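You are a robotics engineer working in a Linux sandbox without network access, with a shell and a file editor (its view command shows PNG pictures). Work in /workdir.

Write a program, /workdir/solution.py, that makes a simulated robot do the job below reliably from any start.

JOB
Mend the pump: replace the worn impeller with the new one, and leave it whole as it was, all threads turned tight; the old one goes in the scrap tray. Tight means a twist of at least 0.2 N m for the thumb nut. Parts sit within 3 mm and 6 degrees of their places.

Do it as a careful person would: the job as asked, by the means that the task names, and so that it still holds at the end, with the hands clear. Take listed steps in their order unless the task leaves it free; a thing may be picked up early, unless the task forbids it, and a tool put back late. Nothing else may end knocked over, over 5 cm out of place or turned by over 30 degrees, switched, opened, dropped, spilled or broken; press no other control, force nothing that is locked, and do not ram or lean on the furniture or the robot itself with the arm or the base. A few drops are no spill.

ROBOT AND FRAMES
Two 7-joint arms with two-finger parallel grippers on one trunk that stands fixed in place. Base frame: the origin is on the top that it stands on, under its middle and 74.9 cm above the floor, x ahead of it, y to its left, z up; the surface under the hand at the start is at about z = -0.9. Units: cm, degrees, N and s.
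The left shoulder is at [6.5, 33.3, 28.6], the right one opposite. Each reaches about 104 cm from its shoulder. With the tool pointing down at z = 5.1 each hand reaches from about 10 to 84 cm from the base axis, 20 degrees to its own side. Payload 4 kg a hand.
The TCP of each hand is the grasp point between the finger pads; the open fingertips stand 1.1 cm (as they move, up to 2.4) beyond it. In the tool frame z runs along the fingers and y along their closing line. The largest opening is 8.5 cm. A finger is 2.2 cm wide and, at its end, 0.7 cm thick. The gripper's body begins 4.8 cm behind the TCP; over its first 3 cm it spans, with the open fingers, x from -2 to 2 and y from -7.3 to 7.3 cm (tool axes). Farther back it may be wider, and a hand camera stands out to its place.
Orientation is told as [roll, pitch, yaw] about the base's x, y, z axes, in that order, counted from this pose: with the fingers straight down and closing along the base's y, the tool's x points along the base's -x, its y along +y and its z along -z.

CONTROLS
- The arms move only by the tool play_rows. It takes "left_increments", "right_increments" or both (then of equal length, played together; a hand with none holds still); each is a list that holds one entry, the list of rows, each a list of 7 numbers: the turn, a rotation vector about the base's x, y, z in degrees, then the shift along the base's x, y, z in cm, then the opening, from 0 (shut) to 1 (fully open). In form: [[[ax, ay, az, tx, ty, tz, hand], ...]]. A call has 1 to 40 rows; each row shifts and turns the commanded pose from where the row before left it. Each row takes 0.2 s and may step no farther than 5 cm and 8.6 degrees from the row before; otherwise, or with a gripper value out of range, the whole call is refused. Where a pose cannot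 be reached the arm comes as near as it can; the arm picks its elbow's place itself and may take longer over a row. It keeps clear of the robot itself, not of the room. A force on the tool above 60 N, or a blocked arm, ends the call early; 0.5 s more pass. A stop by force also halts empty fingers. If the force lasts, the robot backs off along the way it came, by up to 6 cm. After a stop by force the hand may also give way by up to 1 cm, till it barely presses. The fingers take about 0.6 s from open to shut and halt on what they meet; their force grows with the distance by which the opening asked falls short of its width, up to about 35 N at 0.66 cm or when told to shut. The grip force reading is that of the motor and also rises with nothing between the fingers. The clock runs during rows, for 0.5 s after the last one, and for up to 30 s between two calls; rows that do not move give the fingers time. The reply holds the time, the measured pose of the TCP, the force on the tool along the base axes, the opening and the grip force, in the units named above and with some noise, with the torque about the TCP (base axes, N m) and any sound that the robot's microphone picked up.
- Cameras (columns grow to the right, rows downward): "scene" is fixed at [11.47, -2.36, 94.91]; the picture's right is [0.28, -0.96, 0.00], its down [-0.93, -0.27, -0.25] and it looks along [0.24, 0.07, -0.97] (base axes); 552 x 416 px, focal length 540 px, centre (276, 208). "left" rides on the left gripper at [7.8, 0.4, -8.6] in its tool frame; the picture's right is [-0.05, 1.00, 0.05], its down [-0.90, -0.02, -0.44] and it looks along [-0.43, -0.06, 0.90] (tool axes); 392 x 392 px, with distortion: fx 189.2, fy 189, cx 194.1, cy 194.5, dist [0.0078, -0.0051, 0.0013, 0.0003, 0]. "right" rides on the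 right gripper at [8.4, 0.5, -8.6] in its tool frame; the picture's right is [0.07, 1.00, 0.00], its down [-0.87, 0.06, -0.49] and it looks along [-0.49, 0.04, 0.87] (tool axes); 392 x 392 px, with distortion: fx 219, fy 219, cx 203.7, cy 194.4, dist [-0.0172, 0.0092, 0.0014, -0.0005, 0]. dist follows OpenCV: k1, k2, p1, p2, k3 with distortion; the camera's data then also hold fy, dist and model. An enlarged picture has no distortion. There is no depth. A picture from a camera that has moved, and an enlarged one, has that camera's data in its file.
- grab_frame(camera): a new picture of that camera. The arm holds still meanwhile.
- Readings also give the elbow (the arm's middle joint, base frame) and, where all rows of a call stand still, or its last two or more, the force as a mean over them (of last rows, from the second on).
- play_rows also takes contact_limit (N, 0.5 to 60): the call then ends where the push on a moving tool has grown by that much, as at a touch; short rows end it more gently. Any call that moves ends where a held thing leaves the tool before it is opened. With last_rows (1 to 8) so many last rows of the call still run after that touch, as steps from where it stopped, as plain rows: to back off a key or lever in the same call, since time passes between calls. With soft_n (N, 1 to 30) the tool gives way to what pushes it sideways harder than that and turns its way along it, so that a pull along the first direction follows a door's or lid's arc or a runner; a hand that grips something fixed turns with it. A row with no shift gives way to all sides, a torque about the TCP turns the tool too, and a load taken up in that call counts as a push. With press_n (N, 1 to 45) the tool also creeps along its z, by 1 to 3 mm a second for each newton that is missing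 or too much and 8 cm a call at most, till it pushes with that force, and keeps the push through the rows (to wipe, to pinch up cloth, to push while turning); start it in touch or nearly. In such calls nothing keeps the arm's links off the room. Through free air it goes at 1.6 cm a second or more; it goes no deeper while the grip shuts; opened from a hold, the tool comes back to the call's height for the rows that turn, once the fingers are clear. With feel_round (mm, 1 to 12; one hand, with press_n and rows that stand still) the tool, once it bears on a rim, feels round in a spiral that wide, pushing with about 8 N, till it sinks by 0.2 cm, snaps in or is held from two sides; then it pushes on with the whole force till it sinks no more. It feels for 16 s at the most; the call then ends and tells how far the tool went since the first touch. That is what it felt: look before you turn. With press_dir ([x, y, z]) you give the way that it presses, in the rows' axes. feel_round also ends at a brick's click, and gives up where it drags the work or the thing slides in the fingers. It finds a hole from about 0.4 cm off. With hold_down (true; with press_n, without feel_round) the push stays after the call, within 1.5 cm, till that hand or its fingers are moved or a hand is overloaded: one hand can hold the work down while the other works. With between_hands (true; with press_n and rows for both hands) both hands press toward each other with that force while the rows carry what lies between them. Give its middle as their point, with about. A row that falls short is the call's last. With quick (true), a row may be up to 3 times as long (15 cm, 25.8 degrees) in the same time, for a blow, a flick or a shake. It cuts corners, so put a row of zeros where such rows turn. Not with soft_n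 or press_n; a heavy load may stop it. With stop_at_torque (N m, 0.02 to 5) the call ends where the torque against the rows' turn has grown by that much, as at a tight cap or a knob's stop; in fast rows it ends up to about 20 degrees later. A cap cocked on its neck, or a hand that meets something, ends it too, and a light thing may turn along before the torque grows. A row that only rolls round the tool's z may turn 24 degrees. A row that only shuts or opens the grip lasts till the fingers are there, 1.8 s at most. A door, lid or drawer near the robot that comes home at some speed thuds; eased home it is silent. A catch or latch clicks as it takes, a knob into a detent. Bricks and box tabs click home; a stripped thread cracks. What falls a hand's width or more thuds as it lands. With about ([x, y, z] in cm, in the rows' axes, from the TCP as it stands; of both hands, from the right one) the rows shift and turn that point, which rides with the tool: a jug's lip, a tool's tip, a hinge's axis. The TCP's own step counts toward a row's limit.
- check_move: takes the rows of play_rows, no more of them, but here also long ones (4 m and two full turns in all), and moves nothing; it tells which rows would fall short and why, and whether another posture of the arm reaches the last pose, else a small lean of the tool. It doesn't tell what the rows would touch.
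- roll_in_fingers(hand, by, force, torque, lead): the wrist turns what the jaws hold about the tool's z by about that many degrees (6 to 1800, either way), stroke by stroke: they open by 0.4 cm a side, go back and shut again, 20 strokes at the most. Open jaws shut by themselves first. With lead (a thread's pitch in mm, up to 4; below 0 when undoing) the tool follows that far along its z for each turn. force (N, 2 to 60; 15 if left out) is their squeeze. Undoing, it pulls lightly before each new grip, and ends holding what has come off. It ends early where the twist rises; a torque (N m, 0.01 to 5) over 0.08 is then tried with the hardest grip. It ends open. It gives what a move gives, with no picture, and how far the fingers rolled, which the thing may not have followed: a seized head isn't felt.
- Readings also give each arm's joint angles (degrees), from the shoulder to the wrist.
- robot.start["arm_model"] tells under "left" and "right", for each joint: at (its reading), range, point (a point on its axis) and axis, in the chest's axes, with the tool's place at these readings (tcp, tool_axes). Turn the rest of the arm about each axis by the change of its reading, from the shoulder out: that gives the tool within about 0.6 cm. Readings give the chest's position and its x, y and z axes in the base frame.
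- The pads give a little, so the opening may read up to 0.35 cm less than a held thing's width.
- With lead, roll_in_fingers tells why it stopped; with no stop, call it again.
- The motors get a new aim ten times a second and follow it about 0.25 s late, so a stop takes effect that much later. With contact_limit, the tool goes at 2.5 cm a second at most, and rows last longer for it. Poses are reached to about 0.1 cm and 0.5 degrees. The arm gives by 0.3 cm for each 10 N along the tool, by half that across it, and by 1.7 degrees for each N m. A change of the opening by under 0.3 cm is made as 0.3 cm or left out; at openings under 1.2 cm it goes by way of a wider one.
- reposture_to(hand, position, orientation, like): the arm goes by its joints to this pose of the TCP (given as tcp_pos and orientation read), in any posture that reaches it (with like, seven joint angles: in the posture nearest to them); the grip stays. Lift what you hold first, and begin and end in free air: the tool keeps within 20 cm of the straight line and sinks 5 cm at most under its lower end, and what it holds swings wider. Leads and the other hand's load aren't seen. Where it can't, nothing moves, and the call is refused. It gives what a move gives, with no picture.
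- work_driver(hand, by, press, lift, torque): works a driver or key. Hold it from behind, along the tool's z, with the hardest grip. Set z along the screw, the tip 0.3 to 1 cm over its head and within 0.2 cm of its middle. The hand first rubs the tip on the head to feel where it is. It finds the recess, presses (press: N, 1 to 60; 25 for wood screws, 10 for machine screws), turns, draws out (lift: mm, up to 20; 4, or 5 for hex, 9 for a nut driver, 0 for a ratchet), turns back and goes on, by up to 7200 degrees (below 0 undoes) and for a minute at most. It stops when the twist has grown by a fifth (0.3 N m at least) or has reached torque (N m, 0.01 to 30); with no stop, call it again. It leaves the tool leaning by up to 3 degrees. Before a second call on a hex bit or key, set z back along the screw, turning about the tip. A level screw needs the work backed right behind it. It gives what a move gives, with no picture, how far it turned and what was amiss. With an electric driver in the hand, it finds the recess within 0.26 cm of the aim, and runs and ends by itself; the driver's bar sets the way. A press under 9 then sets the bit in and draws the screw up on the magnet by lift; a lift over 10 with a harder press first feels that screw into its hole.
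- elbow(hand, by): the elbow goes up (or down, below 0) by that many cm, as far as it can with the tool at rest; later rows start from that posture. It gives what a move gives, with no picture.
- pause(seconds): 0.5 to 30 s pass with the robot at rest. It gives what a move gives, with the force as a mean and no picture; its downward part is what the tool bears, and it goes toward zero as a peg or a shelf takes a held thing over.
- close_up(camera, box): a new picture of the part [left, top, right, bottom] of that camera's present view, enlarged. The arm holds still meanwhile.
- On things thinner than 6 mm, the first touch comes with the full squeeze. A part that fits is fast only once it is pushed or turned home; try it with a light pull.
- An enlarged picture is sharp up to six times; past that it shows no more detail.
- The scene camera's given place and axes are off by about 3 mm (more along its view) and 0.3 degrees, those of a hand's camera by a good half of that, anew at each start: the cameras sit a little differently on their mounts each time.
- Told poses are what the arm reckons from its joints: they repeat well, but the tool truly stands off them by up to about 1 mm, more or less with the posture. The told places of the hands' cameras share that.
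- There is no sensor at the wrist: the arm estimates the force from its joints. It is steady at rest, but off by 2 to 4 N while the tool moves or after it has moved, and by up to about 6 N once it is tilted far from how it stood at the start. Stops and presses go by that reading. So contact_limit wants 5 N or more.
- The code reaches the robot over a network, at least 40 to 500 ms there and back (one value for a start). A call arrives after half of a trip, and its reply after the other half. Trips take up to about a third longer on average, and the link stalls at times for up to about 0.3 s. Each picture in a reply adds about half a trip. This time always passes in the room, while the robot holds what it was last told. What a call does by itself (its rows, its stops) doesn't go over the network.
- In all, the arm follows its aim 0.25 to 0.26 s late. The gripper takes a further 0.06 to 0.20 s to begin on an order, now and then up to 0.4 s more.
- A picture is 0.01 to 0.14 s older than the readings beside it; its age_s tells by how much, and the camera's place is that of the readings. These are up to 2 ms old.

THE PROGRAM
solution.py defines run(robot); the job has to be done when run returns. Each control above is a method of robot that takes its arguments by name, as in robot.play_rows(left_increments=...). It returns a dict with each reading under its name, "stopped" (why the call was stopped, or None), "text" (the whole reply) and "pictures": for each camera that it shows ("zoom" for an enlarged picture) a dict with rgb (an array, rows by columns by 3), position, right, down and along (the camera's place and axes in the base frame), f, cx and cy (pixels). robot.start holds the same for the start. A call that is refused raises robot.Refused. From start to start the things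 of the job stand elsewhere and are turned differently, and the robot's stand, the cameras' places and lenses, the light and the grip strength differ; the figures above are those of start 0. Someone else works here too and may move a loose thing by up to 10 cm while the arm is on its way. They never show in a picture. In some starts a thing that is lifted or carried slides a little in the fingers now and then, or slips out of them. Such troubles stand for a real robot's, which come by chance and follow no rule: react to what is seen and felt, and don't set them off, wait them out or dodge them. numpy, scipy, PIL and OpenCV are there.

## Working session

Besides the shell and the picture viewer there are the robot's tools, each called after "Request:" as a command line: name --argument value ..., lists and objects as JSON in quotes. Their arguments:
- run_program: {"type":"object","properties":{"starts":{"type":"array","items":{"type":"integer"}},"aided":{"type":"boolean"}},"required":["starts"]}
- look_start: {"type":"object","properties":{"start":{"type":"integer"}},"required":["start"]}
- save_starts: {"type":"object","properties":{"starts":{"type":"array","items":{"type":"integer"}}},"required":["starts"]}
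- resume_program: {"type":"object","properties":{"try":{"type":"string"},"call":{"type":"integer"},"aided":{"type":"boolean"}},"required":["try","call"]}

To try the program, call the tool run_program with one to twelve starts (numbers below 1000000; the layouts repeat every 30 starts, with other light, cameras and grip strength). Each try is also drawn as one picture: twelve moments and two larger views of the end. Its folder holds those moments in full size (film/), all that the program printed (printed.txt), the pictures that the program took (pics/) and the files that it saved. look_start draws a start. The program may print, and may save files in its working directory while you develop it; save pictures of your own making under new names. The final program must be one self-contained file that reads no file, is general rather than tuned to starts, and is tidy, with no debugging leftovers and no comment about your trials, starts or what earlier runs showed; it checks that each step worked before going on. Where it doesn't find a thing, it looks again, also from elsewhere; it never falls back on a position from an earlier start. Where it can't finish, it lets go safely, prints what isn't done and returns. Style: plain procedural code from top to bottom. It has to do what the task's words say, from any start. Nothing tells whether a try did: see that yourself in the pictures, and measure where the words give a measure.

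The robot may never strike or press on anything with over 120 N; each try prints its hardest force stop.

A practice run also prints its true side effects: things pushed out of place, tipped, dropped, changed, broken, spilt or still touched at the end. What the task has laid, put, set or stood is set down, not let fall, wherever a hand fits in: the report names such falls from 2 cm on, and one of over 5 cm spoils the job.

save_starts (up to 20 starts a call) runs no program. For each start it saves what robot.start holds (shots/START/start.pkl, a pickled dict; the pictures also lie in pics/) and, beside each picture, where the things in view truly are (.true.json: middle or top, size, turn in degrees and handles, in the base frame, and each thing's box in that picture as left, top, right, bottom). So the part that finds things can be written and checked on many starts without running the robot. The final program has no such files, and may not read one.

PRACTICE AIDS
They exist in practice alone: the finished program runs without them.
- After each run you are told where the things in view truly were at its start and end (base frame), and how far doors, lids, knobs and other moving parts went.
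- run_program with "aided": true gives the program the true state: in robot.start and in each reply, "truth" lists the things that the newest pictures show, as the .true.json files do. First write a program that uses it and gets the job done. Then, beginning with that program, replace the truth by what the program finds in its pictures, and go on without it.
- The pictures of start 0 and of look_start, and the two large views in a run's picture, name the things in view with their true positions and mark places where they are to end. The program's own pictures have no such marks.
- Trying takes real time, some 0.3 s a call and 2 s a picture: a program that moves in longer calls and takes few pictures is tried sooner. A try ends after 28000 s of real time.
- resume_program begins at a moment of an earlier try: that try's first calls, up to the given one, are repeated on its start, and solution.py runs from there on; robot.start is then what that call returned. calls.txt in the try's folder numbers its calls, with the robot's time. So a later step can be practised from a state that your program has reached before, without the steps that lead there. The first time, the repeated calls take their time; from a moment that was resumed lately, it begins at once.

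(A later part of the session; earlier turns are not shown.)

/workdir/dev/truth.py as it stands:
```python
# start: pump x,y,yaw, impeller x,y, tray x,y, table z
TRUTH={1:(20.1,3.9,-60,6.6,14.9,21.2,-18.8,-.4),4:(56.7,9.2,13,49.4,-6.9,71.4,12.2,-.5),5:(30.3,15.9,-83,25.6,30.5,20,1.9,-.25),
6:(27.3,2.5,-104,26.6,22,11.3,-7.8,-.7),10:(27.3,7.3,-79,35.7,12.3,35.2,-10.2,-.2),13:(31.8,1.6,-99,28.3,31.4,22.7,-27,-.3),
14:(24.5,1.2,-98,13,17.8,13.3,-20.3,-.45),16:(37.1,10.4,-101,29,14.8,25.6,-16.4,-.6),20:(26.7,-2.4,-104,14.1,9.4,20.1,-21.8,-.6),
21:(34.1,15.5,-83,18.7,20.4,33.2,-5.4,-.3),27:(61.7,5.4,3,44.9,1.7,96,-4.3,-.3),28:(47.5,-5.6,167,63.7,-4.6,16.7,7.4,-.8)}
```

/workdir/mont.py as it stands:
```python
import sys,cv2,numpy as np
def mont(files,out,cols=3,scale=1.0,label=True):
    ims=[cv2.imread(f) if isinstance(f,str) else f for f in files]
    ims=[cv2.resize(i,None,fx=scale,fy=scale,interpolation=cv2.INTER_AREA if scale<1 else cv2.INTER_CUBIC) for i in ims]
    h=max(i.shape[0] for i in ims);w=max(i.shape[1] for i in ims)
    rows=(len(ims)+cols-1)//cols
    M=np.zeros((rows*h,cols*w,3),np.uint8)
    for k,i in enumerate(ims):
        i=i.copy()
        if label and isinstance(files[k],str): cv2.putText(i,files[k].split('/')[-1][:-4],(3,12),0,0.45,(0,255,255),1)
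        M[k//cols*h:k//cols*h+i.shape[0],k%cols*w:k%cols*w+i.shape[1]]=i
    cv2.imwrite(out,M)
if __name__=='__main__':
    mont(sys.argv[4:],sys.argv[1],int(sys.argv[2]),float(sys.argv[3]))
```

```bash
cd /workdir && cat src/c_motion.py src/d_map.py
```

```text
# --------------------------------------------------------- arms and cameras

def order(job, control, **arguments):
    """Call a control of the robot and keep its readings."""
    job.now = getattr(job.robot, control)(**arguments)
    job.sounds += str(job.now.get("heard", ""))
    return job.now


def tool(job, hand):
    angles = Rotation.from_euler("xyz", job.now[hand + "_orientation"], degrees=True)
    return np.array(job.now[hand + "_tcp_pos"], float), angles.as_matrix() @ FINGERS_DOWN


def shoulder(job, hand):
    model = job.start["arm_model"][hand]["point"]
    return np.array([model[0][0], model[0][1], model[1][2]]) + job.start["chest position"]


def corrected(job, camera, picture):
    """A picture with its camera's measured place and, for a hand's, the fingers' pose."""
    view = dict(picture)
    if camera in SIDE:
        tcp, axes = tool(job, camera)
        view["position"] = view["position"] + axes @ job.mount_error[camera]
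        view["tool"] = (tcp, axes, job.now[camera + "_width"])
    return view


def wide_view(job, camera):
    return corrected(job, camera, job.robot.grab_frame(camera=camera)["pictures"][camera])


def close_view(job, camera, point, radius):
    """An enlarged picture of the ball about a point."""
    view = dict(job.first_views[camera])
    if camera in SIDE:
        (tcp0, axes0, _), (tcp, axes) = view["tool"], tool(job, camera)
        view["position"] = tcp + axes @ axes0.T @ (view["position"] - tcp0)
        for name in ("right", "down", "along"):
            view[name] = axes @ axes0.T @ view[name]
    rows, columns = view["rgb"].shape[:2]
    half = np.clip(radius * pixels_per_cm(view, point), 20, rows / 2)
    u, v = project(view, point)
    u, v = np.clip(u, half, columns - half), np.clip(v, half, rows - half)
    box = [int(u - half), int(v - half), int(u + half), int(v + half)]
    return corrected(job, camera, job.robot.close_up(camera=camera, box=box)["pictures"]["zoom"])


def row(job, hand, shift=(0, 0, 0), rotation=(0, 0, 0)):
    return [float(x) for x in (*rotation, *shift, job.opening[hand] / FULL_OPENING)]


def play(job, hand, rows, **options):
    """Play rows with one hand; give the reason if they were stopped."""
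    for first in range(0, len(rows), 40):
        increments = {hand + "_increments": [rows[first:first + 40]]}
        reply = order(job, "play_rows", **increments, **options)
        if job.held and job.held.hand == hand and reply[hand + "_width"] < 0.5:
            job.held.part.pos, job.held.part.place, job.held = tool(job, hand)[0], "lost", None
            raise RuntimeError("the part slipped out of the fingers")
        if reply["stopped"]:
            return reply["stopped"]
    return ""


def set_opening(job, hand, opening):
    job.opening[hand] = min(opening, FULL_OPENING)
    play(job, hand, [row(job, hand)] * 2)


def poses_between(job, hand, start, goal):
    """Poses that lead round the shoulder, with the yaw that keeps the wrist in its range."""
    base = shoulder(job, hand)
    (lean0, yaw0), (lean1, yaw1) = (lean_and_yaw(axes @ FINGERS_DOWN) for _, axes in (start, goal))
    from_base, to_base = start[0] - base, goal[0] - base
    swing = wrap(heading(to_base) - heading(from_base))
    yaw = wrap(yaw1 - yaw0)
    if abs(yaw) > 10 or abs(swing) > 10:
        wrist = -SIDE[hand] * job.now[hand + "_joint angles"][6] - swing
        yaw = wrap(wrist + yaw) - wrist
    count = int(max(np.linalg.norm(goal[0] - start[0]) / 3.3,
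                    (abs(yaw) + np.linalg.norm(lean1 - lean0)) / 8)) + 1
    unswung = spin(-swing) @ to_base
    return [(base + spin(t * swing) @ (from_base + t * (unswung - from_base)),
             turn(lean0 + t * (lean1 - lean0)) @ spin(yaw0 + t * yaw) @ FINGERS_DOWN)
            for t in np.linspace(0, 1, count + 1)]


def follow(job, hand, poses):
    """Move through poses, the first of which is the present one."""
    rows = []
    for (pos0, axes0), (pos1, axes1) in zip(poses, poses[1:]):
        rotation = Rotation.from_matrix(axes1 @ axes0.T).as_rotvec(degrees=True)
        count = int(np.ceil(max(np.linalg.norm(pos1 - pos0) / 4.2, np.linalg.norm(rotation) / 8.5)
                            - 1e-6))
        if count:
            rows += [row(job, hand, (pos1 - pos0) / count, rotation / count)] * count
    stopped = play(job, hand, rows + [row(job, hand)])
    require(not stopped, f"the {hand} arm was stopped on its way: {stopped}")
    require(np.linalg.norm(tool(job, hand)[0] - poses[-1][0]) < 1.0, f"the {hand} arm fell short")


def move(job, hand, pos, axes):
    follow(job, hand, poses_between(job, hand, tool(job, hand), (np.array(pos, float), axes)))


def settle(job, hand, pos, axes):
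    """Take out the last error of a pose in free air."""
    for _ in range(3):
        now, now_axes = tool(job, hand)
        if np.linalg.norm(now - pos) < 0.06 and np.linalg.norm(now_axes - axes) < 0.012:
            return
        follow(job, hand, [(now, now_axes), (pos, axes)])


def creep(job, hand, shift, limit, step=0.2):
    """Shift slowly till the push has grown by limit; tell whether it has."""
    count = int(np.linalg.norm(shift) / step) + 1
    return bool(play(job, hand, [row(job, hand, shift / count)] * count, contact_limit=limit))


def touch(job, hand, way, depth, expected):
    """Go up to depth along a way till contact; a touch before the expected one is tried twice."""
    start, gone = tool(job, hand)[0], 0.0
    for _ in range(3):
        touched = creep(job, hand, way * (depth - gone), 6)
        before, gone = gone, (tool(job, hand)[0] - start) @ way
        if not touched or gone > expected - 0.2 or 0 < before > gone - 0.05:
            break
    return touched, gone


def raise_elbow(job, hand, slack=7):
    """Bring the elbow back over the line from the shoulder to the wrist if it has swung out."""
    tcp, axes = tool(job, hand)
    base = shoulder(job, hand)
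    across = spin(heading(tcp - WRIST_TO_TCP * axes[:, 2] - base))[:, 1]
    if abs((job.now[hand + "_elbow"] - base) @ across) > slack:
        try:
            order(job, "elbow", hand=hand, by=30)
        except job.robot.Refused:
            pass


def travel(job, hand, pos, axes):
    """Go up, over all that stands in the way, and down to a pose."""
    start = tool(job, hand)
    poses = poses_between(job, hand, start, (pos, axes))
    low = min(start[0][2], pos[2])
    grid = widen(obstacles(job), 3) if job.mapped else np.full(CELLS.shape[:2], TALLEST)
    needed = np.array([max(low, clear_height(job, hand, *pose, grid)) for pose in poses])
    needed = ndimage.maximum_filter1d(needed, 3)
    needed = np.maximum(needed, [pose[0][2] for pose in poses])
    heights = np.minimum(np.maximum.accumulate(needed), np.maximum.accumulate(needed[::-1])[::-1])
    lifted = [(np.r_[at[:2], min(height, max(at[2], highest_reach(job, hand, at, way)))], way)
              for (at, way), height in zip(poses, heights)]
    follow(job, hand, [start] + lifted + [(pos, axes)])
    raise_elbow(job, hand)


def highest_reach(job, hand, pos, axes):
    wrist = pos - WRIST_TO_TCP * axes[:, 2] - shoulder(job, hand)
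    room = np.sqrt(max(0, (FARTHEST + 0.5) ** 2 - wrist[:2] @ wrist[:2]))
    return min(HIGHEST, pos[2] - wrist[2] + room)


# ---------------------------------------------------------- map of the table

def level(height):
    return np.dstack([CELLS, np.full(CELLS.shape[:2], height)])


def distances(point):
    return np.linalg.norm(CELLS - point[:2], axis=2)


def read_map(grid, points):
    cell = np.clip(np.int32(np.round(points[..., :2] - CELLS[0, 0])), 0, np.array(grid.shape) - 1)
    return grid[cell[..., 0], cell[..., 1]]


def widen(grid, radius):
    across = np.arange(-int(radius), int(radius) + 1)
    return cv2.dilate(np.float32(grid), np.uint8(np.hypot(*np.meshgrid(across, across)) <= radius))


def unhidden(view):
    """The pixels that the dark gripper doesn't cover."""
    light = tint(view)[2]
    if "tool" not in view:
        return light >= 0
    dark = light < 0.45 * np.median(light)
    dark[:len(dark) // 2] = False
    labels = ndimage.label(dark)[0]
    return ~ndimage.binary_dilation(dark & np.isin(labels, labels[-1]), iterations=4)


def colour_share(views, colour, height):
    """For each cell, the share of the views that see this colour at that height over it."""
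    shares = 0
    for view in views:
        shown = unhidden(view)
        masks = np.dstack([shown & colour_mask(view, colour), shown])
        shares += sample(cv2.blur(np.float32(masks), (3, 3)), view, level(height))
    return shares[..., 0] / (shares[..., 1] + 1)


def spots(share, radius, count):
    """The strongest patches of about this radius, as (strength, place)."""
    strength = (ndimage.gaussian_filter(share, 0.45 * radius)
                - ndimage.gaussian_filter(share, 1.4 * radius))
    found = []
    peaks = np.argwhere((strength == ndimage.maximum_filter(strength, 5)) & (strength > 0.04))
    for x, y in sorted(peaks, key=lambda peak: -strength[tuple(peak)])[:count]:
        weights = np.maximum(strength - strength[x, y] / 2, 0) * (distances(CELLS[x, y]) < 2 * radius)
        found.append((strength[x, y], np.tensordot(weights, CELLS, 2) / weights.sum()))
    return found


def table_mask(view, known):
    """The pixels that have the colour which the known cells mostly have in this view."""
    red, green, light = tint(view)
    warm = (red + green > 0.12) & (light > 30) & unhidden(view)
    values = sample(np.dstack([red, green, warm]), view, level(0))[known]
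    values = values[values[:, 2] > 0.99, :2]
    if len(values) < 100:
        return np.zeros_like(light)
    usual = np.median(values, axis=0)
    along = (red * usual[0] + green * usual[1]) / (usual @ usual)
    across = (green * usual[0] - red * usual[1]) / (usual @ usual)
    mask = warm & (along > 0.55) & (along < 1.6) & (abs(across) < 0.25)
    return np.float32(ndimage.binary_dilation(ndimage.binary_erosion(mask, iterations=2)))


def map_table(job):
    """Find the bare table, and how high things may stand: a ray that ends on it passes none."""
    known = (CELLS[..., 0] > 5) & (CELLS[..., 0] < 50) & (abs(CELLS[..., 1]) < 35)
    masks = [table_mask(view, known) for view in job.views]
    heights = np.arange(0, TALLEST + 1)
    votes = np.array([sum(sample(mask, view, level(z)) for mask, view in zip(masks, job.views))
                      for z in heights])
    labels = ndimage.label(ndimage.binary_opening(votes[0] > 1.5, iterations=1))[0]
    job.bare = (labels > 0) & np.isin(labels, labels[known])
    hull = cv2.convexHull(np.int32(np.argwhere(job.bare)[:, ::-1]))
    top = cv2.fillConvexPoly(np.zeros(known.shape, np.uint8), hull, 1)
    job.inside = ndimage.distance_transform_edt(top)
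    votes[-1] = 2
    job.heights = heights[(votes > 1.5).argmax(0)]


def find_pump(job):
    """The best fit of the closed pump to two red spots at the height of its nuts."""
    nuts = spots(colour_share(job.views, "red", 10.5) * (job.inside > 3), 1.3, 8)
    fits = []
    for (_, one), (_, two) in combinations(nuts, 2):
        scale = np.linalg.norm(one - two) / (2 * STUD)
        pos = np.r_[(one + two) / 2, SHAPES["cover"].seat * scale - 0.5]
        if 0.85 < scale < 1.3 and read_map(job.heights, pos) > 8:
            rot = spin(heading(one - two))
            fits.append(fit(job.views, "closed pump", scale, pos, rot, (.4, .4, .6), (0, 0, 4), .03))
    pump = max(fits, key=lambda found: found.score, default=None)
    require(pump and pump.score > 0.08, "the pump isn't seen")
    outlets = pump.pos + pump.scale * np.array([[(1.7, 6, -1.7), (-1.7, -6, -1.7)]]) @ pump.rot.T
    light = np.array([sample(tint(view)[2], view, outlets)[0] for view in job.views])
    job.pump_rot = pump.rot @ spin(180 * light[light.min(1) > 0].sum(0).argmin())
    job.scale = pump.scale
    job.pump = pump.pos - SHAPES["cover"].seat * pump.scale * UP


def find_tray(job, views):
    trays = spots(colour_share(views, "red", 1.5) * (job.inside > 0), 6, 1)
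    require(trays and trays[0][0] > 0.2, "the scrap tray isn't seen")
    return trays[0][1]


def footprint(job, part):
    """The cells under a part."""
    shape = SHAPES[part.kind]
    cells = distances(middle_of(job, part)) < shape.radius * job.scale + 0.4
    if part.kind == "cover":
        x, y = np.moveaxis((CELLS - part.pos[:2]) @ part.rot[:2, :2] / job.scale, 2, 0)
        cells |= (abs(x) < 7.5) & (abs(y) < 1.3) & (distances(part.pos) < 9)
    return cells


def size_of(job, part):
    return (STUD + 1 if part.kind == "cover" else SHAPES[part.kind].radius) * job.scale


def middle_of(job, part):
    return part.pos + part.rot[:, 2] * SHAPES[part.kind].height * job.scale / 2


def obstacles(job, *left_out):
    """The height of all that stands on the table; the job's things as they are now."""
    grid = np.where(job.heights > 0, job.heights, -9.0)
    things = [("tray", distances(job.tray) < 8.3, 3.2),
              ("trunk", distances([0, 0]) < 6.5, 13), ("trunk", distances([-2, 0]) < 3, TALLEST)]
    x, y = np.moveaxis((CELLS - job.pump[:2]) @ job.pump_rot[:2, :2] / job.scale, 2, 0)
    things += [("pump", cells, height * job.scale) for cells, height in (
        ((abs(x) < 5.7) & (abs(y) < 5.2), 0.5),                 # plate
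        ((abs(x) < 4) & (y > -6.5) & (y < 0), 5.6),             # motor
        ((abs(x - 1.7) < 1.1) & (y > 0) & (y < 7.2), 8.1),      # outlet
        ((abs(x) < 7.7) & (abs(y) < 1.4), 10.7),                # ears and nuts
        (np.hypot(x, y) < 4, 10.6),                             # housing
        (np.hypot(x, y) < 2.8 * (job.parts["cover"].place == "pump"), PUMP_HEIGHT))]
    things += [(part.name, footprint(job, part), 2 * (middle_of(job, part)[2] - job.pump[2]))
               for part in job.parts.values() if part.place == "table"]
    for name, cells, height in things:
        if name not in left_out:
            grid[cells] = np.maximum(grid[cells], job.pump[2] + height)
    return grid


# ---------------------------------------------------------------- planning

def arm_joints(job, hand, pos, axes):
    """Shoulder, elbow and wrist, with the elbow up."""
    base, wrist = shoulder(job, hand), pos - WRIST_TO_TCP * axes[:, 2]
    span = np.linalg.norm(wrist - base)
    along = (wrist - base) / span
    upward = UP - along * along[2]
    ahead = np.clip((UPPER_ARM ** 2 - FOREARM ** 2 + span ** 2) / (2 * span), 0, UPPER_ARM)
    rise = np.sqrt(UPPER_ARM ** 2 - ahead ** 2) / np.linalg.norm(upward)
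    return base, base + ahead * along + rise * upward, wrist


def body_points(job, hand, pos, axes, opening):
    """Points on the underside of the gripper, its camera and the arm."""
    half = opening / 2
    corners = [(x * across, y, z) for x in (1, -1) for across, y, z in (
        (1.1, half + .7, tip_length(opening)), (1.1, half + 1.35, 0), (1.5, half + 2.2, -2.5),
        (1.9, half + 3, -3.2), (2, min(half + 4.5, 7.3), -5.5), (2, 1.5, -4.8))]
    corners += [(6.5, 1.6, -8.5), (10, 1.6, -8.5), (-5.3, 2, -8.5), (8.4, 4.6, -14), (4, 4.6, -14)]
    corners += [(x, 3.3, z) for x in (3.3, -3.3) for z in (-18, -25)]
    corners = np.vstack([corners, np.multiply(corners, (1, -1, 1))])
    base, elbow, wrist = arm_joints(job, hand, pos, axes)
    links = np.vstack([np.linspace((base + elbow) / 2, elbow, 5), np.linspace(elbow, wrist, 7)])
    across = np.cross(UP, wrist - base)
    across *= 4 / np.linalg.norm(across)
    return np.vstack([pos + corners @ axes.T] + [links + side * across - 5 * UP for side in (1, 0, -1)])


def clear_height(job, hand, pos, axes, grid):
    """The height of the TCP at which the arm and its load pass over all below."""
    points = body_points(job, hand, pos, axes, job.now[hand + "_width"])
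    points = np.vstack([points, pos + 2.4 * axes[:, 2]])
    if job.held and job.held.hand == hand:
        load = job.scale * rim_points(job.held.part.kind) @ job.held.rot.T + job.held.pos
        points = np.vstack([points, pos + load @ axes.T])
    return pos[2] + np.max(np.maximum(read_map(grid, points), 0) - points[:, 2]) + 2


def rim_points(kind):
    """Points all round a part, in its own frame."""
    lines = [arc(0, *corner, count=12) for corner in SHAPES[kind].profile]
    if kind == "cover":
        lines += [arc(x, 1, 0, count=6) for x in (STUD, -STUD)]
    return np.vstack(lines)[:, :3]


def margins(job, *left_out):
    """The obstacles, ever wider, each with the cost of coming that near."""
    grid = obstacles(job, *left_out)
    return [(widen(grid, radius), cost) for radius, cost in ((0, 8), (1.5, 3), (3, 1), (5, .3))]


def pose_cost(job, hand, pos, axes, opening, zones, swing=0):
    """How awkward a pose is, with the tool also rolled by swing to either side."""
    if swing:
        return max(pose_cost(job, hand, pos, axes @ spin(roll), opening, zones)
                   for roll in np.linspace(-swing, swing, 5))
    base, elbow, wrist = arm_joints(job, hand, pos, axes)
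    reach = np.linalg.norm(wrist - base)
    twist = abs(wrap(lean_and_yaw(axes @ FINGERS_DOWN)[1] + 180 - heading(wrist - base)))
    if (not NEAREST < reach < FARTHEST or twist > 158 or np.linalg.norm((pos - base)[:2]) < 22
            or (wrist - elbow) @ axes[:, 2] < -0.3 * FOREARM):
        return np.inf
    points = body_points(job, hand, pos, axes, opening)
    if points[:, 2].min() < job.pump[2] + 0.05:
        return np.inf
    cost = 0.5 * (twist / 130) ** 4 + 0.08 * max(0, 33 - reach, reach - 66)
    for grid, weight in zones:
        cost += weight * np.sqrt(np.clip(read_map(grid, points) + 0.5 - points[:, 2], 0, 1).sum())
    return cost


def cheapest(options, complaint):
    """The rest of the option that begins with the lowest cost."""
    best = min(options, key=lambda option: option[0], default=[np.inf])
    require(np.isfinite(best[0]), complaint)
    return best[1:]


def make_room(job, hand, pos):
    """Move the other hand aside, over the table, if it is near this arm's way."""
    other, base = OTHER[hand], shoulder(job, OTHER[hand])
    way = [at[:2] for at, _ in poses_between(job, hand, tool(job, hand), (pos, tool(job, hand)[1]))]
    busy = np.linspace(np.broadcast_to(shoulder(job, hand)[:2], (len(way), 2)), way, 8)
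    here = tool(job, other)[0]
    places = [np.r_[(base + spin(angle * SIDE[other]) @ [radius, 0, 0])[:2], HIGHEST]
              for radius in (24, 32, 42) for angle in range(-20, 81, 20)]
    options = []
    for at in [here] + [at for at in places if read_map(job.inside, at) > 9]:
        arm = np.linspace(base[:2], at[:2], 6)
        gap = np.linalg.norm(busy.reshape(-1, 1, 2) - arm, axis=2).min()
        if at is here and gap > 27:
            return
        options.append((0.05 * np.linalg.norm(at - here) - min(gap, 34), at))
    at, = cheapest(options, "there is no room for the other arm")
    if at is not here:
        travel(job, other, at, spin(heading(at - base) + 180) @ FINGERS_DOWN)


def go(job, hand, pos, axes):
    make_room(job, hand, pos)
    job.hand = hand
    travel(job, hand, pos, axes)
```

```bash
cd /workdir && cat src/e_job.py
```

```text
# ---------------------------------------------------------------- looking

def survey(job):
    """Look round with all cameras, from other places each time, and find the job's things."""
    ahead = (33, 45, 25)[job.attempt % 3]
    for yaws in ((20,), (100, 180, 260)):
        for hand in sorted(SIDE, key=lambda side: SIDE[side] * tool(job, side)[0][1]):
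            pos = np.array([ahead, 22 * SIDE[hand], HIGHEST])
            if job.attempt and read_map(job.inside, pos) < 11:
                pos[0] = 29
            for yaw in yaws:
                travel(job, hand, pos, spin(yaw * SIDE[hand]) @ FINGERS_DOWN)
                job.views.append(wide_view(job, hand))
    job.views.append(wide_view(job, "scene"))
    map_table(job)
    find_pump(job)
    job.tray = find_tray(job, job.views)
    blue = colour_share(job.views, "blue", 0.5) * (job.inside > 2)
    found = [at for strength, at in spots(blue, 2.6, 4)
             if strength > 0.2 and read_map(job.heights, at) < 14]
    require(found, "the new impeller isn't seen")
    new = job.parts["new impeller"]
    new.pos, new.place = np.r_[found[0], job.pump[2]], "table"
    for part in job.parts.values():
        if part.place == "pump":
            part.pos, part.rot = seat_of(job, "left", part), job.pump_rot
    for at, radius, height in ((job.pump, 9.5 * job.scale, 27), (job.tray, 10, 16), (new.pos, 4.5, 14)):
        job.heights[(distances(at) < radius) & (job.heights < height)] = 0
    job.heights[distances(job.pump) < 7.5 * job.scale] = 0
    job.mapped = True


def calibrate(job, hand):
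    """Measure the pump's place and size, and how this hand's camera truly sits."""
    top = job.pump + PUMP_HEIGHT * job.scale * UP
    outward = (top - shoulder(job, hand)) * (1, 1, 0)
    axes = spin(heading(outward) + 180) @ FINGERS_DOWN
    if np.isinf(pose_cost(job, hand, top + 4 * UP, axes, FULL_OPENING, [])):
        return
    job.opening[hand] = 6.0
    zones = margins(job, "pump")
    high = top + 16 * UP - outward * np.clip(1 - 48 / np.linalg.norm(outward), 0, 0.13)
    pump = SimpleNamespace(pos=top - SHAPES["cover"].height * job.scale * UP, rot=job.pump_rot)
    terms, eyes, yaws = [], [], []
    for pos, roll in ((high, 0), (top + 4 * UP, 100), (top + 4 * UP, -100), (top + 4 * UP, 0)):
        way, = cheapest([(pose_cost(job, hand, pos, axes @ spin(roll + more), 6, zones) + abs(more) / 40,
                          axes @ spin(roll + more)) for more in range(-40, 41, 20)], "no view of the pump")
        go(job, hand, pos, way)
        view = close_view(job, hand, pump.pos + UP, 9.5 * job.scale)
        guess = sweep(view, "closed pump", job.scale, [(pump.pos, pump.rot)], 1.5)
        pump = fit([view], "closed pump", job.scale, *guess, (.25, .25, .6), (0, 0, 3))
        pump = fit([view], "closed pump", job.scale, pump.pos, pump.rot, (.1, .1, .2), (0, 0, 1))
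        require(pump.score > 0.35, "the pump isn't recognised from near")
        terms.append(np.c_[np.eye(3), -view["tool"][1][:, :2], view["position"] - pump.pos])
        eyes.append(view["position"])
        yaws.append(heading((job.pump_rot.T @ pump.rot)[:, 0]))
    found, misfit = np.linalg.lstsq(np.vstack(terms), np.concatenate(eyes), rcond=None)[:2]
    print("cal", hand, np.round(found, 3), np.round(misfit ** .5, 3), np.round(yaws, 1), round(pump.score, 2))  # DEBUG
    require(misfit[0] < 0.3 ** 2, "the views of the pump don't agree")
    scale = job.scale * found[5]
    top = found[:3] + SHAPES["cover"].height * scale * UP
    job.opening[hand] = 1.9 * scale
    tips = tip_length(job.opening[hand])
    move(job, hand, top + (tips + 1.1) * UP, way)
    require(touch(job, hand, -UP, 2.4, 1.1)[0], "the pump's spout isn't felt")
    error = top[2] - (tool(job, hand)[0][2] - tips)
    move(job, hand, top + 6 * UP, way)
    require(abs(error) < 0.9, "the pump's spout isn't felt where it is seen")
    job.mount_error[hand] = job.mount_error[hand] + np.r_[found[3:5], error]
    share = 1 / (len(job.spouts) + 1)
    job.scale += share * (scale - job.scale)
    job.pump_rot = job.pump_rot @ spin(share * np.mean(yaws))
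    job.spouts[hand] = top - error * UP
    job.pump = job.spouts[hand] - PUMP_HEIGHT * job.scale * UP
    print("cal", np.round(job.mount_error[hand], 3), np.round(job.pump, 3), round(scale, 4), round(heading(job.pump_rot[:, 0]), 1))  # DEBUG
    for part in job.parts.values():
        if part.place == "pump":
            part.pos, part.rot = seat_of(job, hand, part), job.pump_rot
        else:
            part.pos[2] = job.pump[2]


def seat_of(job, hand, part):
    """Where a part's foot belongs in the pump, by this hand's reckoning."""
    spout = job.spouts.get(hand, job.pump + PUMP_HEIGHT * job.scale * UP)
    return spout + job.scale * job.pump_rot @ [part.stud, 0, SHAPES[part.kind].seat - PUMP_HEIGHT]


def look_at(job, hand, part):
    """Measure where a part stands, near its known place and at its known height."""
    view = close_view(job, hand, middle_of(job, part), size_of(job, part) + 2)
    yaws = {"impeller": range(-30, 30, 10), "cover": (-8, 0, 8)}.get(part.kind, (0,))
    guess = sweep(view, part.kind, job.scale, [(part.pos, part.rot @ spin(yaw)) for yaw in yaws], 1.5)
    seen = fit([view], part.kind, job.scale, *guess, (.2, .2, 0), (0, 0, 4 * (len(yaws) > 1)))
    dbg("look", part.place, (seen.pos - part.pos)[:2], seen.score)  # DEBUG
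    if seen.score < 0.35:
        part.place = "lost"
        raise RuntimeError(f"the {part.name} isn't where it was")
    part.pos, part.rot = seen.pos, seen.rot


def held_view(job):
    """A picture of the held part, and its pose as far as that is known."""
    held = job.held
    tcp, axes = tool(job, held.hand)
    pos, rot = tcp + axes @ held.pos, axes @ held.rot
    return close_view(job, held.hand, pos + rot[:, 2], size_of(job, held.part) + 1.5), pos, rot


def learn_hold(job):
    """Note how large a part looks in the fingers, so that a slide can be told later."""
    view, pos, rot = held_view(job)
    seen = fit([view], job.held.part.kind, job.scale, pos, rot, (.12, .06, 0), (0, 0, 1), .02, view["tool"][1])
    dbg("learn", view["tool"][1].T @ (seen.pos - pos), seen.scale / job.scale, seen.score)  # DEBUG
    job.held.scale = seen.scale if seen.score > 0.4 else job.scale


def check_hold(job):
    """Measure how the held part sits in the fingers now."""
    held, kind = job.held, job.held.part.kind
    view, pos, rot = held_view(job)
    tcp, axes, _ = view["tool"]
    yaw = 2 * (kind in ("cover", "impeller"))
    same = fit([view], kind, held.scale, pos, rot, (.12, .06, 0), (0, 0, yaw), axes=axes)
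    slid = max((fit([view], kind, held.scale, pos + sunk * axes[:, 2], turn(pitch * axes[:, 1]) @ rot,
                    (.3, .06, .3), (1, 8, yaw), axes=axes) for sunk in (0, .5) for pitch in (-12, 0, 12)),
               key=lambda found: found.score)
    seen = slid if slid.score > same.score + 0.05 else same
    dbg("hold", axes.T @ (same.pos - pos), same.score, "|", axes.T @ (slid.pos - pos), tilt_of(rot.T @ slid.rot), slid.score, "SLID" * (seen is slid))  # DEBUG
    if seen.score > 0.3:
        held.pos, held.rot = axes.T @ (seen.pos - tcp), axes.T @ seen.rot


def search(job, part):
    raise RuntimeError(f"the {part.name} isn't found")


# ---------------------------------------------------------------- handling

def finger_gap(job, part):
    return SHAPES[part.kind].width * job.scale + 1.1


def grips(job, part):
    """The tool's poses for holding a part as it lies."""
    shape = SHAPES[part.kind]
    tips = part.pos + part.rot[:, 2] * shape.tips * job.scale
    length = tip_length(shape.width * job.scale)
    step = 180 if part.kind == "cover" or (part.kind, part.place) == ("nut", "pump") else 15
    ways = [part.rot @ spin(yaw) @ FINGERS_DOWN for yaw in range(0, 360, step)]
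    return [(tips - length * axes[:, 2], axes) for axes in ways]


def hold_of(hand, part, tcp, axes):
    """How a part sits in the tool's frame once the fingers have centred it."""
    rot = axes.T @ part.rot
    if part.kind == "nut":
        rot = FINGERS_DOWN @ turn(lean_and_yaw(FINGERS_DOWN @ rot)[0])
    return SimpleNamespace(hand=hand, part=part, pos=axes.T @ (part.pos - tcp) * (1, 0, 1), rot=rot)


def tool_for(held, pos, rot):
    """The tool's pose that gives the held part this pose."""
    axes = rot @ held.rot.T
    return pos - axes @ held.pos, axes


def resting(job, held, place, rot, floor):
    """The pose of a part, so turned, that is over a place and touches the floor."""
    height = SHAPES[held.part.kind].height * job.scale
    lowest = job.scale * (rim_points(held.part.kind) @ rot[2]).min()
    return np.r_[place[:2] - rot[:2, 2] * height / 2, floor - lowest], rot


def seat_options(job, held, zones):
    """Costs and poses of a held part in its seat."""
    part, options = held.part, []
    for yaw in range(0, 360, SHAPES[part.kind].period):
        pose = seat_of(job, held.hand, part), job.pump_rot @ spin(yaw)
        options.append((pose_cost(job, held.hand, *tool_for(held, *pose), finger_gap(job, part), zones,
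                                  STROKE / 2 * (part.kind == "nut")), *pose))
    return options


def tray_options(job, held, zones):
    """Costs and poses of a held part in the tray; the hand leans if the tray is far or near."""
    options = []
    across = spin(heading(job.tray - shoulder(job, held.hand)[:2]))[:, 1]
    for lean in (0, 15, -15, 30, -25, -35, -45, -52):
        for yaw in range(0, 360, 30):
            pose = resting(job, held, job.tray, turn(lean * across) @ spin(yaw), job.pump[2] + 0.4)
            cost = pose_cost(job, held.hand, *tool_for(held, *pose), finger_gap(job, held.part), zones)
            options.append((cost + abs(lean) / 10, *pose))
        if min(option[0] for option in options) < 1.5 + abs(lean) / 10:
            break
    return options


def table_options(job, held):
    """Costs and poses of a held part on bare places of the table."""
    part, zones, options = held.part, margins(job), []
    room = ndimage.distance_transform_edt(job.bare & (zones[0][0] < -1))
    size = size_of(job, part)
    tcp, axes = tool(job, held.hand)
    reach = distances(shoulder(job, held.hand))
    costs = 0.04 * distances(tcp) + 0.25 * np.maximum(0, size + 6 - room)
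    costs[(room < size + 2.5) | (reach < 29) | (reach > 68) | (job.inside < size + 6)] = np.inf
    costs[1::2], costs[:, 1::2] = np.inf, np.inf
    yaw = lean_and_yaw(axes @ held.rot)[1]
    for cell in zip(*np.unravel_index(np.argsort(costs, axis=None)[:40], costs.shape)):
        for more in range(-135, 181, 45):
            pose = resting(job, held, CELLS[cell], spin(yaw + more), job.pump[2])
            cost = pose_cost(job, held.hand, *tool_for(held, *pose), finger_gap(job, part), zones)
            options.append((costs[cell] + cost + abs(more) / 400, *pose))
    return options


def reach_for(job, part, goal):
    """Put the open fingers round a part, in the way that suits where it is to go."""
    if part.place == "lost":
        search(job, part)
    here = margins(job, part.name, part.place)
    there = margins(job, part.name, goal)
    swing = STROKE / 2 * ((part.kind, part.place) == ("nut", "pump"))
    options = []
    for hand in SIDE:
        for tcp, axes in grips(job, part):
            cost = pose_cost(job, hand, tcp, axes, finger_gap(job, part), here, swing)
            if goal != "table" and np.isfinite(cost):
                ends = seat_options if goal == "pump" else tray_options
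                cost += min(end[0] for end in ends(job, hold_of(hand, part, tcp, axes), there))
            cost += 0.3 * (hand != job.hand) + 5 * (hand not in job.spouts)
            options.append((cost + 0.03 * np.linalg.norm(axes - tool(job, hand)[1]), hand, tcp, axes))
    hand, tcp, way = cheapest(options, f"the {part.name} is out of reach")
    dbg("\n" + part.name, ">", goal, hand, min(o[0] for o in options), "t", int(job.now["t"]))  # DEBUG
    job.opening[hand] = finger_gap(job, part)
    go(job, hand, tcp - 6 * way[:, 2], way)
    look_at(job, hand, part)
    tcp, axes = min(grips(job, part), key=lambda grip: np.linalg.norm(grip[1] - way))
    depth = (SHAPES[part.kind].height - SHAPES[part.kind].tips) * job.scale + 1
    settle(job, hand, tcp - depth * axes[:, 2], axes)
    if touch(job, hand, axes[:, 2], depth, depth)[1] < depth - 0.3:
        raise RuntimeError(f"the fingers met something on their way to the {part.name}")
    settle(job, hand, tcp, axes)
    return hand


def check_width(job, hand, part):
    if abs(job.now[hand + "_width"] + 0.1 - SHAPES[part.kind].width * job.scale) > 0.45:
        part.place = "lost"
        raise RuntimeError(f"the fingers didn't get the {part.name}")


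def seize(job, hand, part):
    set_opening(job, hand, 0)
    check_width(job, hand, part)
    job.held, part.place = hold_of(hand, part, *tool(job, hand)), "hand"
    learn_hold(job)


def release(job, place):
    """Open the fingers and draw them back."""
    hand, part = job.held.hand, job.held.part
    tcp, axes = tool(job, hand)
    part.pos, part.rot, part.place = tcp + axes @ job.held.pos, axes @ job.held.rot, place
    job.held = None
    set_opening(job, hand, finger_gap(job, part))
    draw_back(job, hand)


def draw_back(job, hand):
    back = -tool(job, hand)[1][:, 2]
    play(job, hand, [row(job, hand, step * back) for step in (.5, 1, 1.5, 1.5, 1.5, 0)])


def lower(job, pos, rot):
    """Bring the held part down to a pose till it bears; give how far above the pose that is."""
    hand = job.held.hand
    go(job, hand, *tool_for(job.held, pos + 4 * UP, rot))
    check_hold(job)
    settle(job, hand, *tool_for(job.held, pos + 4 * UP, rot))
    creep(job, hand, -3.2 * UP, 8, 0.4)
    left = tool(job, hand)[0][2] - tool_for(job.held, pos, rot)[0][2]
    return left - touch(job, hand, -UP, left + 1, left)[1]


def park(job):
    """Set the held part down on a free place of the table."""
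    hand, part = job.held.hand, job.held.part
    pos, rot = cheapest(table_options(job, job.held), f"there is no room for the {part.name}")
    if abs(lower(job, pos, rot)) > 0.5:
        job.bare[distances(pos) < 4] = False
        raise RuntimeError(f"the {part.name} didn't come to rest on the table")
    release(job, "table")
    part.pos[2], part.rot = job.pump[2], spin(lean_and_yaw(part.rot)[1])
    look_at(job, hand, part)


def scrap(job):
    """Lay the held part in the tray, which is looked for again on the way."""
    hand, part = job.held.hand, job.held.part
    for _ in range(3):
        pos, rot = cheapest(tray_options(job, job.held, margins(job, "tray")), "the tray is out of reach")
        go(job, hand, *tool_for(job.held, pos + 10 * UP, rot))
        before, job.tray = job.tray, find_tray(job, [wide_view(job, hand), wide_view(job, "scene")])
        dbg("tray", np.round(before, 1), np.round(job.tray, 1))  # DEBUG
        if np.linalg.norm(job.tray - before) < 2:
            break
    require(abs(lower(job, pos, rot)) < 0.7, "the worn impeller didn't come to rest on the tray's floor")
    release(job, "tray")
    part.pos[2], part.rot = job.pump[2] + 0.4, spin(lean_and_yaw(part.rot)[1])
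    look_at(job, hand, part)


def pull_off(job):
    """Draw the held part straight up out of the pump."""
    hand, part = job.held.hand, job.held.part
    start = tool(job, hand)[0][2]
    way = SHAPES[part.kind].entry * job.scale + 2
    stopped = creep(job, hand, way * UP, 50 if part.kind in PUSH_FITS else 20)
    if stopped or tool(job, hand)[0][2] - start < way - 0.5:
        release(job, "pump")
        raise RuntimeError(f"the {part.name} doesn't come off")


# -------------------------------------------------------------------- nuts

def roll(job, hand, angle):
    """Rows that turn the tool about the vertical."""
    count = int(np.ceil(abs(angle) / 24))
    return [row(job, hand, rotation=(0, 0, angle / max(count, 1)))] * count


def regrip(job, hand, nut, tcp, axes):
    """Open, turn back to a pose and shut again."""
    job.opening[hand] = finger_gap(job, nut)
    back = wrap(heading(axes[:, 0]) - heading(tool(job, hand)[1][:, 0]))
    play(job, hand, [row(job, hand)] + roll(job, hand, back) + [row(job, hand)])
    raise_elbow(job, hand, 20)
    settle(job, hand, tcp, axes)
    job.opening[hand] = 0
    return [row(job, hand)]


def unscrew(job, hand, nut):
    """Turn a nut stroke by stroke till it follows a light pull."""
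    tcp, axes = tool(job, hand)
    axes = spin(lean_and_yaw(axes @ FINGERS_DOWN)[1] - STROKE / 2) @ FINGERS_DOWN
    r = order(job, "roll_in_fingers", hand=hand, by=-45, force=60, torque=1.0, lead=-10 * PITCH)
    dbg("break", r["stopped"], r.get("fingers rolled"))  # DEBUG
    for count in range(32):
        tcp = tcp + PITCH * STROKE / 360 * UP * (count < 18)
        shut = regrip(job, hand, nut, tcp, axes)
        start = tool(job, hand)[0][2]
        play(job, hand, shut + roll(job, hand, STROKE) + [row(job, hand, 0.3 * UP), row(job, hand)])
        print(f"{tool(job, hand)[0][2] - start:.2f}/{job.now[hand + '_wrist_torque'][2]:.2f}", end=" ")  # DEBUG
        check_width(job, hand, nut)
        if tool(job, hand)[0][2] - start > 0.15:
            if not creep(job, hand, 1.2 * UP, 10):
                nut.pos = tool(job, hand)[0] + nut.pos - grips(job, nut)[0][0]
                job.held, nut.place = hold_of(hand, nut, *tool(job, hand)), "hand"
                learn_hold(job)
                return
        else:
            play(job, hand, [row(job, hand, -0.27 * UP)])
    raise RuntimeError(f"the {nut.name} doesn't come off")


def screw_down(job, hand, nut, tcp, axes):
    """Turn a nut that is on its stud down, tighten it and see that it is home."""
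    low = seat_of(job, hand, nut)[2] + grips(job, nut)[0][0][2] - nut.pos[2]
    for _ in range(26):
        tcp = np.r_[tcp[:2], max(low, tcp[2] - PITCH * STROKE / 360)]
        shut = regrip(job, hand, nut, tcp, axes)
        rows = shut + [row(job, hand, -0.15 * UP)] + roll(job, hand, -STROKE) + [row(job, hand, 0.12 * UP)]
        stopped = play(job, hand, rows, stop_at_torque=0.25)
        print(f"{job.now[hand + '_wrist_torque'][2]:.2f}", end=" ")  # DEBUG
        check_width(job, hand, nut)
        if stopped:
            break
    firm = 0
    for _ in range(12):
        regrip(job, hand, nut, tcp, axes)
        reply = order(job, "roll_in_fingers", hand=hand, by=120, force=30, torque=TIGHT, lead=10 * PITCH)
        dbg("tighten", str(reply["stopped"])[:12], reply.get("fingers rolled"))  # DEBUG
        firm = firm + 1 if reply["stopped"] else 0
        if firm == 2:
            break
    set_opening(job, hand, finger_gap(job, nut))
    draw_back(job, hand)
    require(firm == 2, f"the {nut.name} doesn't get tight")


# ------------------------------------------------------------------- steps

def take_off(job, part):
    """Take a part off the pump and put it aside."""
    goal = "tray" if part.name == "worn impeller" else "table"
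    if part.place == "lost":
        search(job, part)
    if part.place not in ("hand", goal):
        fast = part.place == "pump"
        hand = reach_for(job, part, goal)
        if fast and part.kind == "nut":
            unscrew(job, hand, part)
        else:
            seize(job, hand, part)
            if fast:
                pull_off(job)
    if job.held and goal == "tray":
        scrap(job)
    elif job.held:
        park(job)


def put_on(job, part):
    """Fetch a part and put it in its seat."""
    shape = SHAPES[part.kind]
    if part.place != "hand":
        seize(job, reach_for(job, part, "pump"), part)
    hand = job.held.hand
    seat, rot = cheapest(seat_options(job, job.held, margins(job, "pump")), "the pump is out of reach")
    if part.kind == "nut":
        rot = rot @ spin(STROKE / 2)
    entry = shape.entry * job.scale
    go(job, hand, *tool_for(job.held, seat + (entry + 2) * UP, rot))
    check_hold(job)
    tcp, axes = tool_for(job.held, seat, rot)
    settle(job, hand, tcp + (entry + 0.5) * UP, axes)
    touch(job, hand, -UP, entry + 1.1, 0.5)
    left = tool(job, hand)[0][2] - tcp[2]
    dbg("enter", round(left, 2), "of", round(entry, 2))  # DEBUG
    if left > (entry - 0.25 if part.kind in ("nut", *PUSH_FITS) else 0.2):
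        r = play(job, hand, [row(job, hand)] * 10, press_n=10, feel_round=3)
        dbg("feel", r[30:60], round(tool(job, hand)[0][2] - tcp[2], 2))  # DEBUG
    if part.kind in PUSH_FITS:
        left = tool(job, hand)[0][2] - tcp[2]
        creep(job, hand, -(left + 2.2) * UP, PUSH - max(0, job.now[hand + "_force"][2]), 0.16)
    left = tool(job, hand)[0][2] - tcp[2]
    dbg("seated", round(left, 2), job.sounds, job.now[hand + "_force"])  # DEBUG
    require(left < (entry - 0.25 if part.kind == "nut" else 0.2), f"the {part.name} doesn't go home")
    if part.kind == "nut":
        tcp = np.r_[seat[:2], tool(job, hand)[0][2]]
        play(job, hand, [row(job, hand, -0.1 * UP)] + roll(job, hand, -STROKE) + [row(job, hand, 0.1 * UP)])
        job.held, part.place, part.pos, part.rot = None, "pump", seat, job.pump_rot
        screw_down(job, hand, part, tcp, axes)
    else:
        release(job, "pump")
    part.pos, part.rot = seat, job.pump_rot
    look_at(job, hand, part)
    require(np.linalg.norm(part.pos - seat) < 0.18, f"the {part.name} doesn't sit in its place")


def back_off(job):
    """Get the working hand into free air."""
    if not job.held:
        set_opening(job, job.hand, job.now[job.hand + "_width"] + 1)
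    draw_back(job, job.hand)


def clear_hands(job):
    for hand in SIDE:
        tcp, axes = tool(job, hand)
        move(job, hand, np.r_[tcp[:2], max(tcp[2], min(34, highest_reach(job, hand, tcp, axes)))], axes)


def begin(robot):
    parts = {name: SimpleNamespace(name=name, kind=kind, colour=colour, stud=stud, place="pump",
                                   pos=np.zeros(3), rot=np.eye(3))
             for name, kind, colour, stud in (
                 ("first nut", "nut", "red", STUD), ("second nut", "nut", "red", -STUD),
                 ("cover", "cover", "grey", 0), ("ring", "ring", "grey", 0), ("cap", "cap", "yellow", 0),
                 ("worn impeller", "impeller", "brown", 0), ("new impeller", "impeller", "blue", 0))}
    job = SimpleNamespace(robot=robot, start=robot.start, now=robot.start, sounds="", parts=parts,
                          held=None, hand="left", mapped=False, spouts={}, attempt=0,
                          opening={hand: FULL_OPENING for hand in SIDE},
                          mount_error={hand: np.zeros(3) for hand in SIDE})
    job.first_views = {camera: corrected(job, camera, picture)
                       for camera, picture in robot.start["pictures"].items()}
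    job.views = list(job.first_views.values())
    return job


def run(robot):
    job = begin(robot)
    outer = ["first nut", "second nut", "cover", "ring", "cap"]
    steps = [("find the pump, the new impeller and the tray", survey, ())]
    steps += [(f"measure the pump with the {hand} hand", calibrate, (hand,)) for hand in SIDE]
    steps += [(f"take off the {name}", take_off, (job.parts[name],)) for name in outer + ["worn impeller"]]
    steps += [(f"fit the {name}", put_on, (job.parts[name],)) for name in ["new impeller"] + outer[::-1]]
    for number, (name, step, arguments) in enumerate(steps):
        for job.attempt in range(ATTEMPTS):
            try:
                step(job, *arguments)
                break
            except (RuntimeError, robot.Refused) as trouble:
                print(f"Trying to {name}: {trouble}.")
                back_off(job)
        else:
            print("Not done:", "; ".join(later[0] for later in steps[number:]) + ".")
            break
    else:
        print("The pump is mended.")
    clear_hands(job)
```

```bash
cd /workdir && cat dev/build.sh dev/hook.py dev/lib.py dev/util.py; ls runs | tail -30
```

```text
# usage: build.sh [state file]  -> dev build (with hook); prints the call to resume from
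cd /workdir; cat src/[a-e]_*.py dev/hook.py > solution.py
if [ -n "$1" ]; then echo "RESUME = '$(base64 -w0 $1)'" >> solution.py
python3 - $1 <<'P'
import sys,os
t=int(os.path.basename(sys.argv[1]).split('_')[1])/10
L=[l.split() for l in open(os.path.dirname(sys.argv[1])+'/calls.txt') if l[0].isdigit()]
print('resume at',[l for l in L if float(l[1])<=t+.25][-1])
P
fi
python3 -c "import solution"


import pickle, zlib, base64
RESUME = None
def _wrap(f):
    def g(job, *a):
        tag = f.__name__ + ''.join('_' + (x if isinstance(x, str) else x.name).replace(' ', '') for x in a)
        if getattr(job, 'skip_to', None):
            if job.skip_to != tag: return
            job.skip_to = None
        d = {k: v for k, v in vars(job).items() if k not in ('robot', 'views', 'now', 'start', 'first_views')}
        d['start'] = {k: v for k, v in job.start.items() if k != 'pictures'}
        d['first_views'] = {c: {**{k: x for k, x in v.items() if k != 'edges'}, 'rgb': v['rgb'] * 0} for c, v in job.first_views.items()}
        d['skip_to'] = tag
        open(f"state_{int(job.now['t']*10):05d}_{tag}.bin", 'wb').write(zlib.compress(pickle.dumps(d)))
        return f(job, *a)
    return g
survey, calibrate, take_off, put_on = map(_wrap, (survey, calibrate, take_off, put_on))
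_begin = begin
def begin(robot):
    if RESUME is None: return _begin(robot)
    return SimpleNamespace(**pickle.loads(zlib.decompress(base64.b64decode(RESUME))), robot=robot, now=robot.pause(seconds=0.5), views=[])
import builtins
_log = open('log.txt', 'w')
def print(*a, **k):
    builtins.print(*a, **k, file=_log, flush=True)
    if a and str(a[0]).startswith(('Trying', 'Not done', 'The pump')): builtins.print(' '.join(map(str, a))[:130])
def dbg(*a):
    f = lambda x: '%.2f' % x if isinstance(x, (float, np.floating)) else '(' + ' '.join('%.2f' % y for y in np.ravel(x)) + ')' if isinstance(x, (np.ndarray, list)) else str(x)
    print(*map(f, a), end='; ')
import sys,glob,time,json,pickle
sys.path[:0]=['/workdir','/workdir/dev']
from util import *
from mont import mont
for f in sorted(glob.glob('/workdir/src/[a-e]_*.py')): exec(compile(open(f).read(),f,'exec'))
np.set_printoptions(precision=2,suppress=True,linewidth=160)
def overlay(view,kind,r,size=400,text=''):
    im=view['rgb'][:,:,::-1].copy(); k=size/im.shape[0]
    im=cv2.resize(im,None,fx=k,fy=k)
    p,_=seen_edges(view,kind,r.scale,r.pos,r.rot)
    for u,v in zip(*project(view,r.pos+p)): cv2.circle(im,(int((u+.5)*k*8),int((v+.5)*k*8)),8,(0,255,0),-1,cv2.LINE_AA,3)
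    cv2.putText(im,f'{text} {r.score:.2f}',(3,14),0,.5,(0,255,255),1)
    return im
from truth import TRUTH
def survey_views(k,run=17):
    vs=[]
    for f in sorted(glob.glob(f'/workdir/runs/{run:03d}_start{k}/pics/*.png')):
        if 'zoom' in f: continue
        v=loadf(f)
        if 'scene' not in f: v['tool']=(v['position']+500*UP,np.eye(3),8.5)
        vs.append(v)
    return vs[:12]
def map_pic(g,top=31,k=3):
    im=cv2.applyColorMap(np.uint8(np.clip(g/top,0,1)*255),cv2.COLORMAP_TURBO)[::-1,::-1]
    return cv2.resize(im,None,fx=k,fy=k,interpolation=0)
import zlib,os
def state(pattern): return SimpleNamespace(**pickle.loads(zlib.decompress(open(sorted(glob.glob('/workdir/runs/'+pattern))[0],'rb').read())))
def zooms(run,t0,t1):
    """zoom views of a run between two robot times, corrected and with tool"""
    d='/workdir/runs/'+run
    ts=[float(l.split()[1]) for l in open(d+'/calls.txt') if 'close_up' in l]
    return [f for f,t in zip(sorted(glob.glob(d+'/pics/*_zoom.png'),key=lambda f:int(os.path.basename(f).split('_')[0])),ts) if t0+.3<t<=t1+.3]
import json,cv2,numpy as np,glob
def load(run,n):
    f=glob.glob(f'/workdir/runs/{run:03d}_*/pics/{n:03d}_*.png')[0]
    return loadf(f)
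def loadf(f):
    v=json.load(open(f[:-4]+'.json'))
    for k in ('position','right','down','along'): v[k]=np.array(v[k],float)
    v['rgb']=cv2.imread(f)[:,:,::-1].copy()
    return v
016_start27
016_start28
016_start4
016_start8
017_start1
017_start10
017_start13
017_start14
017_start16
017_start20
017_start21
017_start27
017_start28
017_start4
017_start5
017_start6
018_start0
019_start0
020_start31
020_start32
020_start33
020_start34
020_start35
020_start36
020_start37
020_start38
020_start46
020_start51
020_start57
020_start58
```

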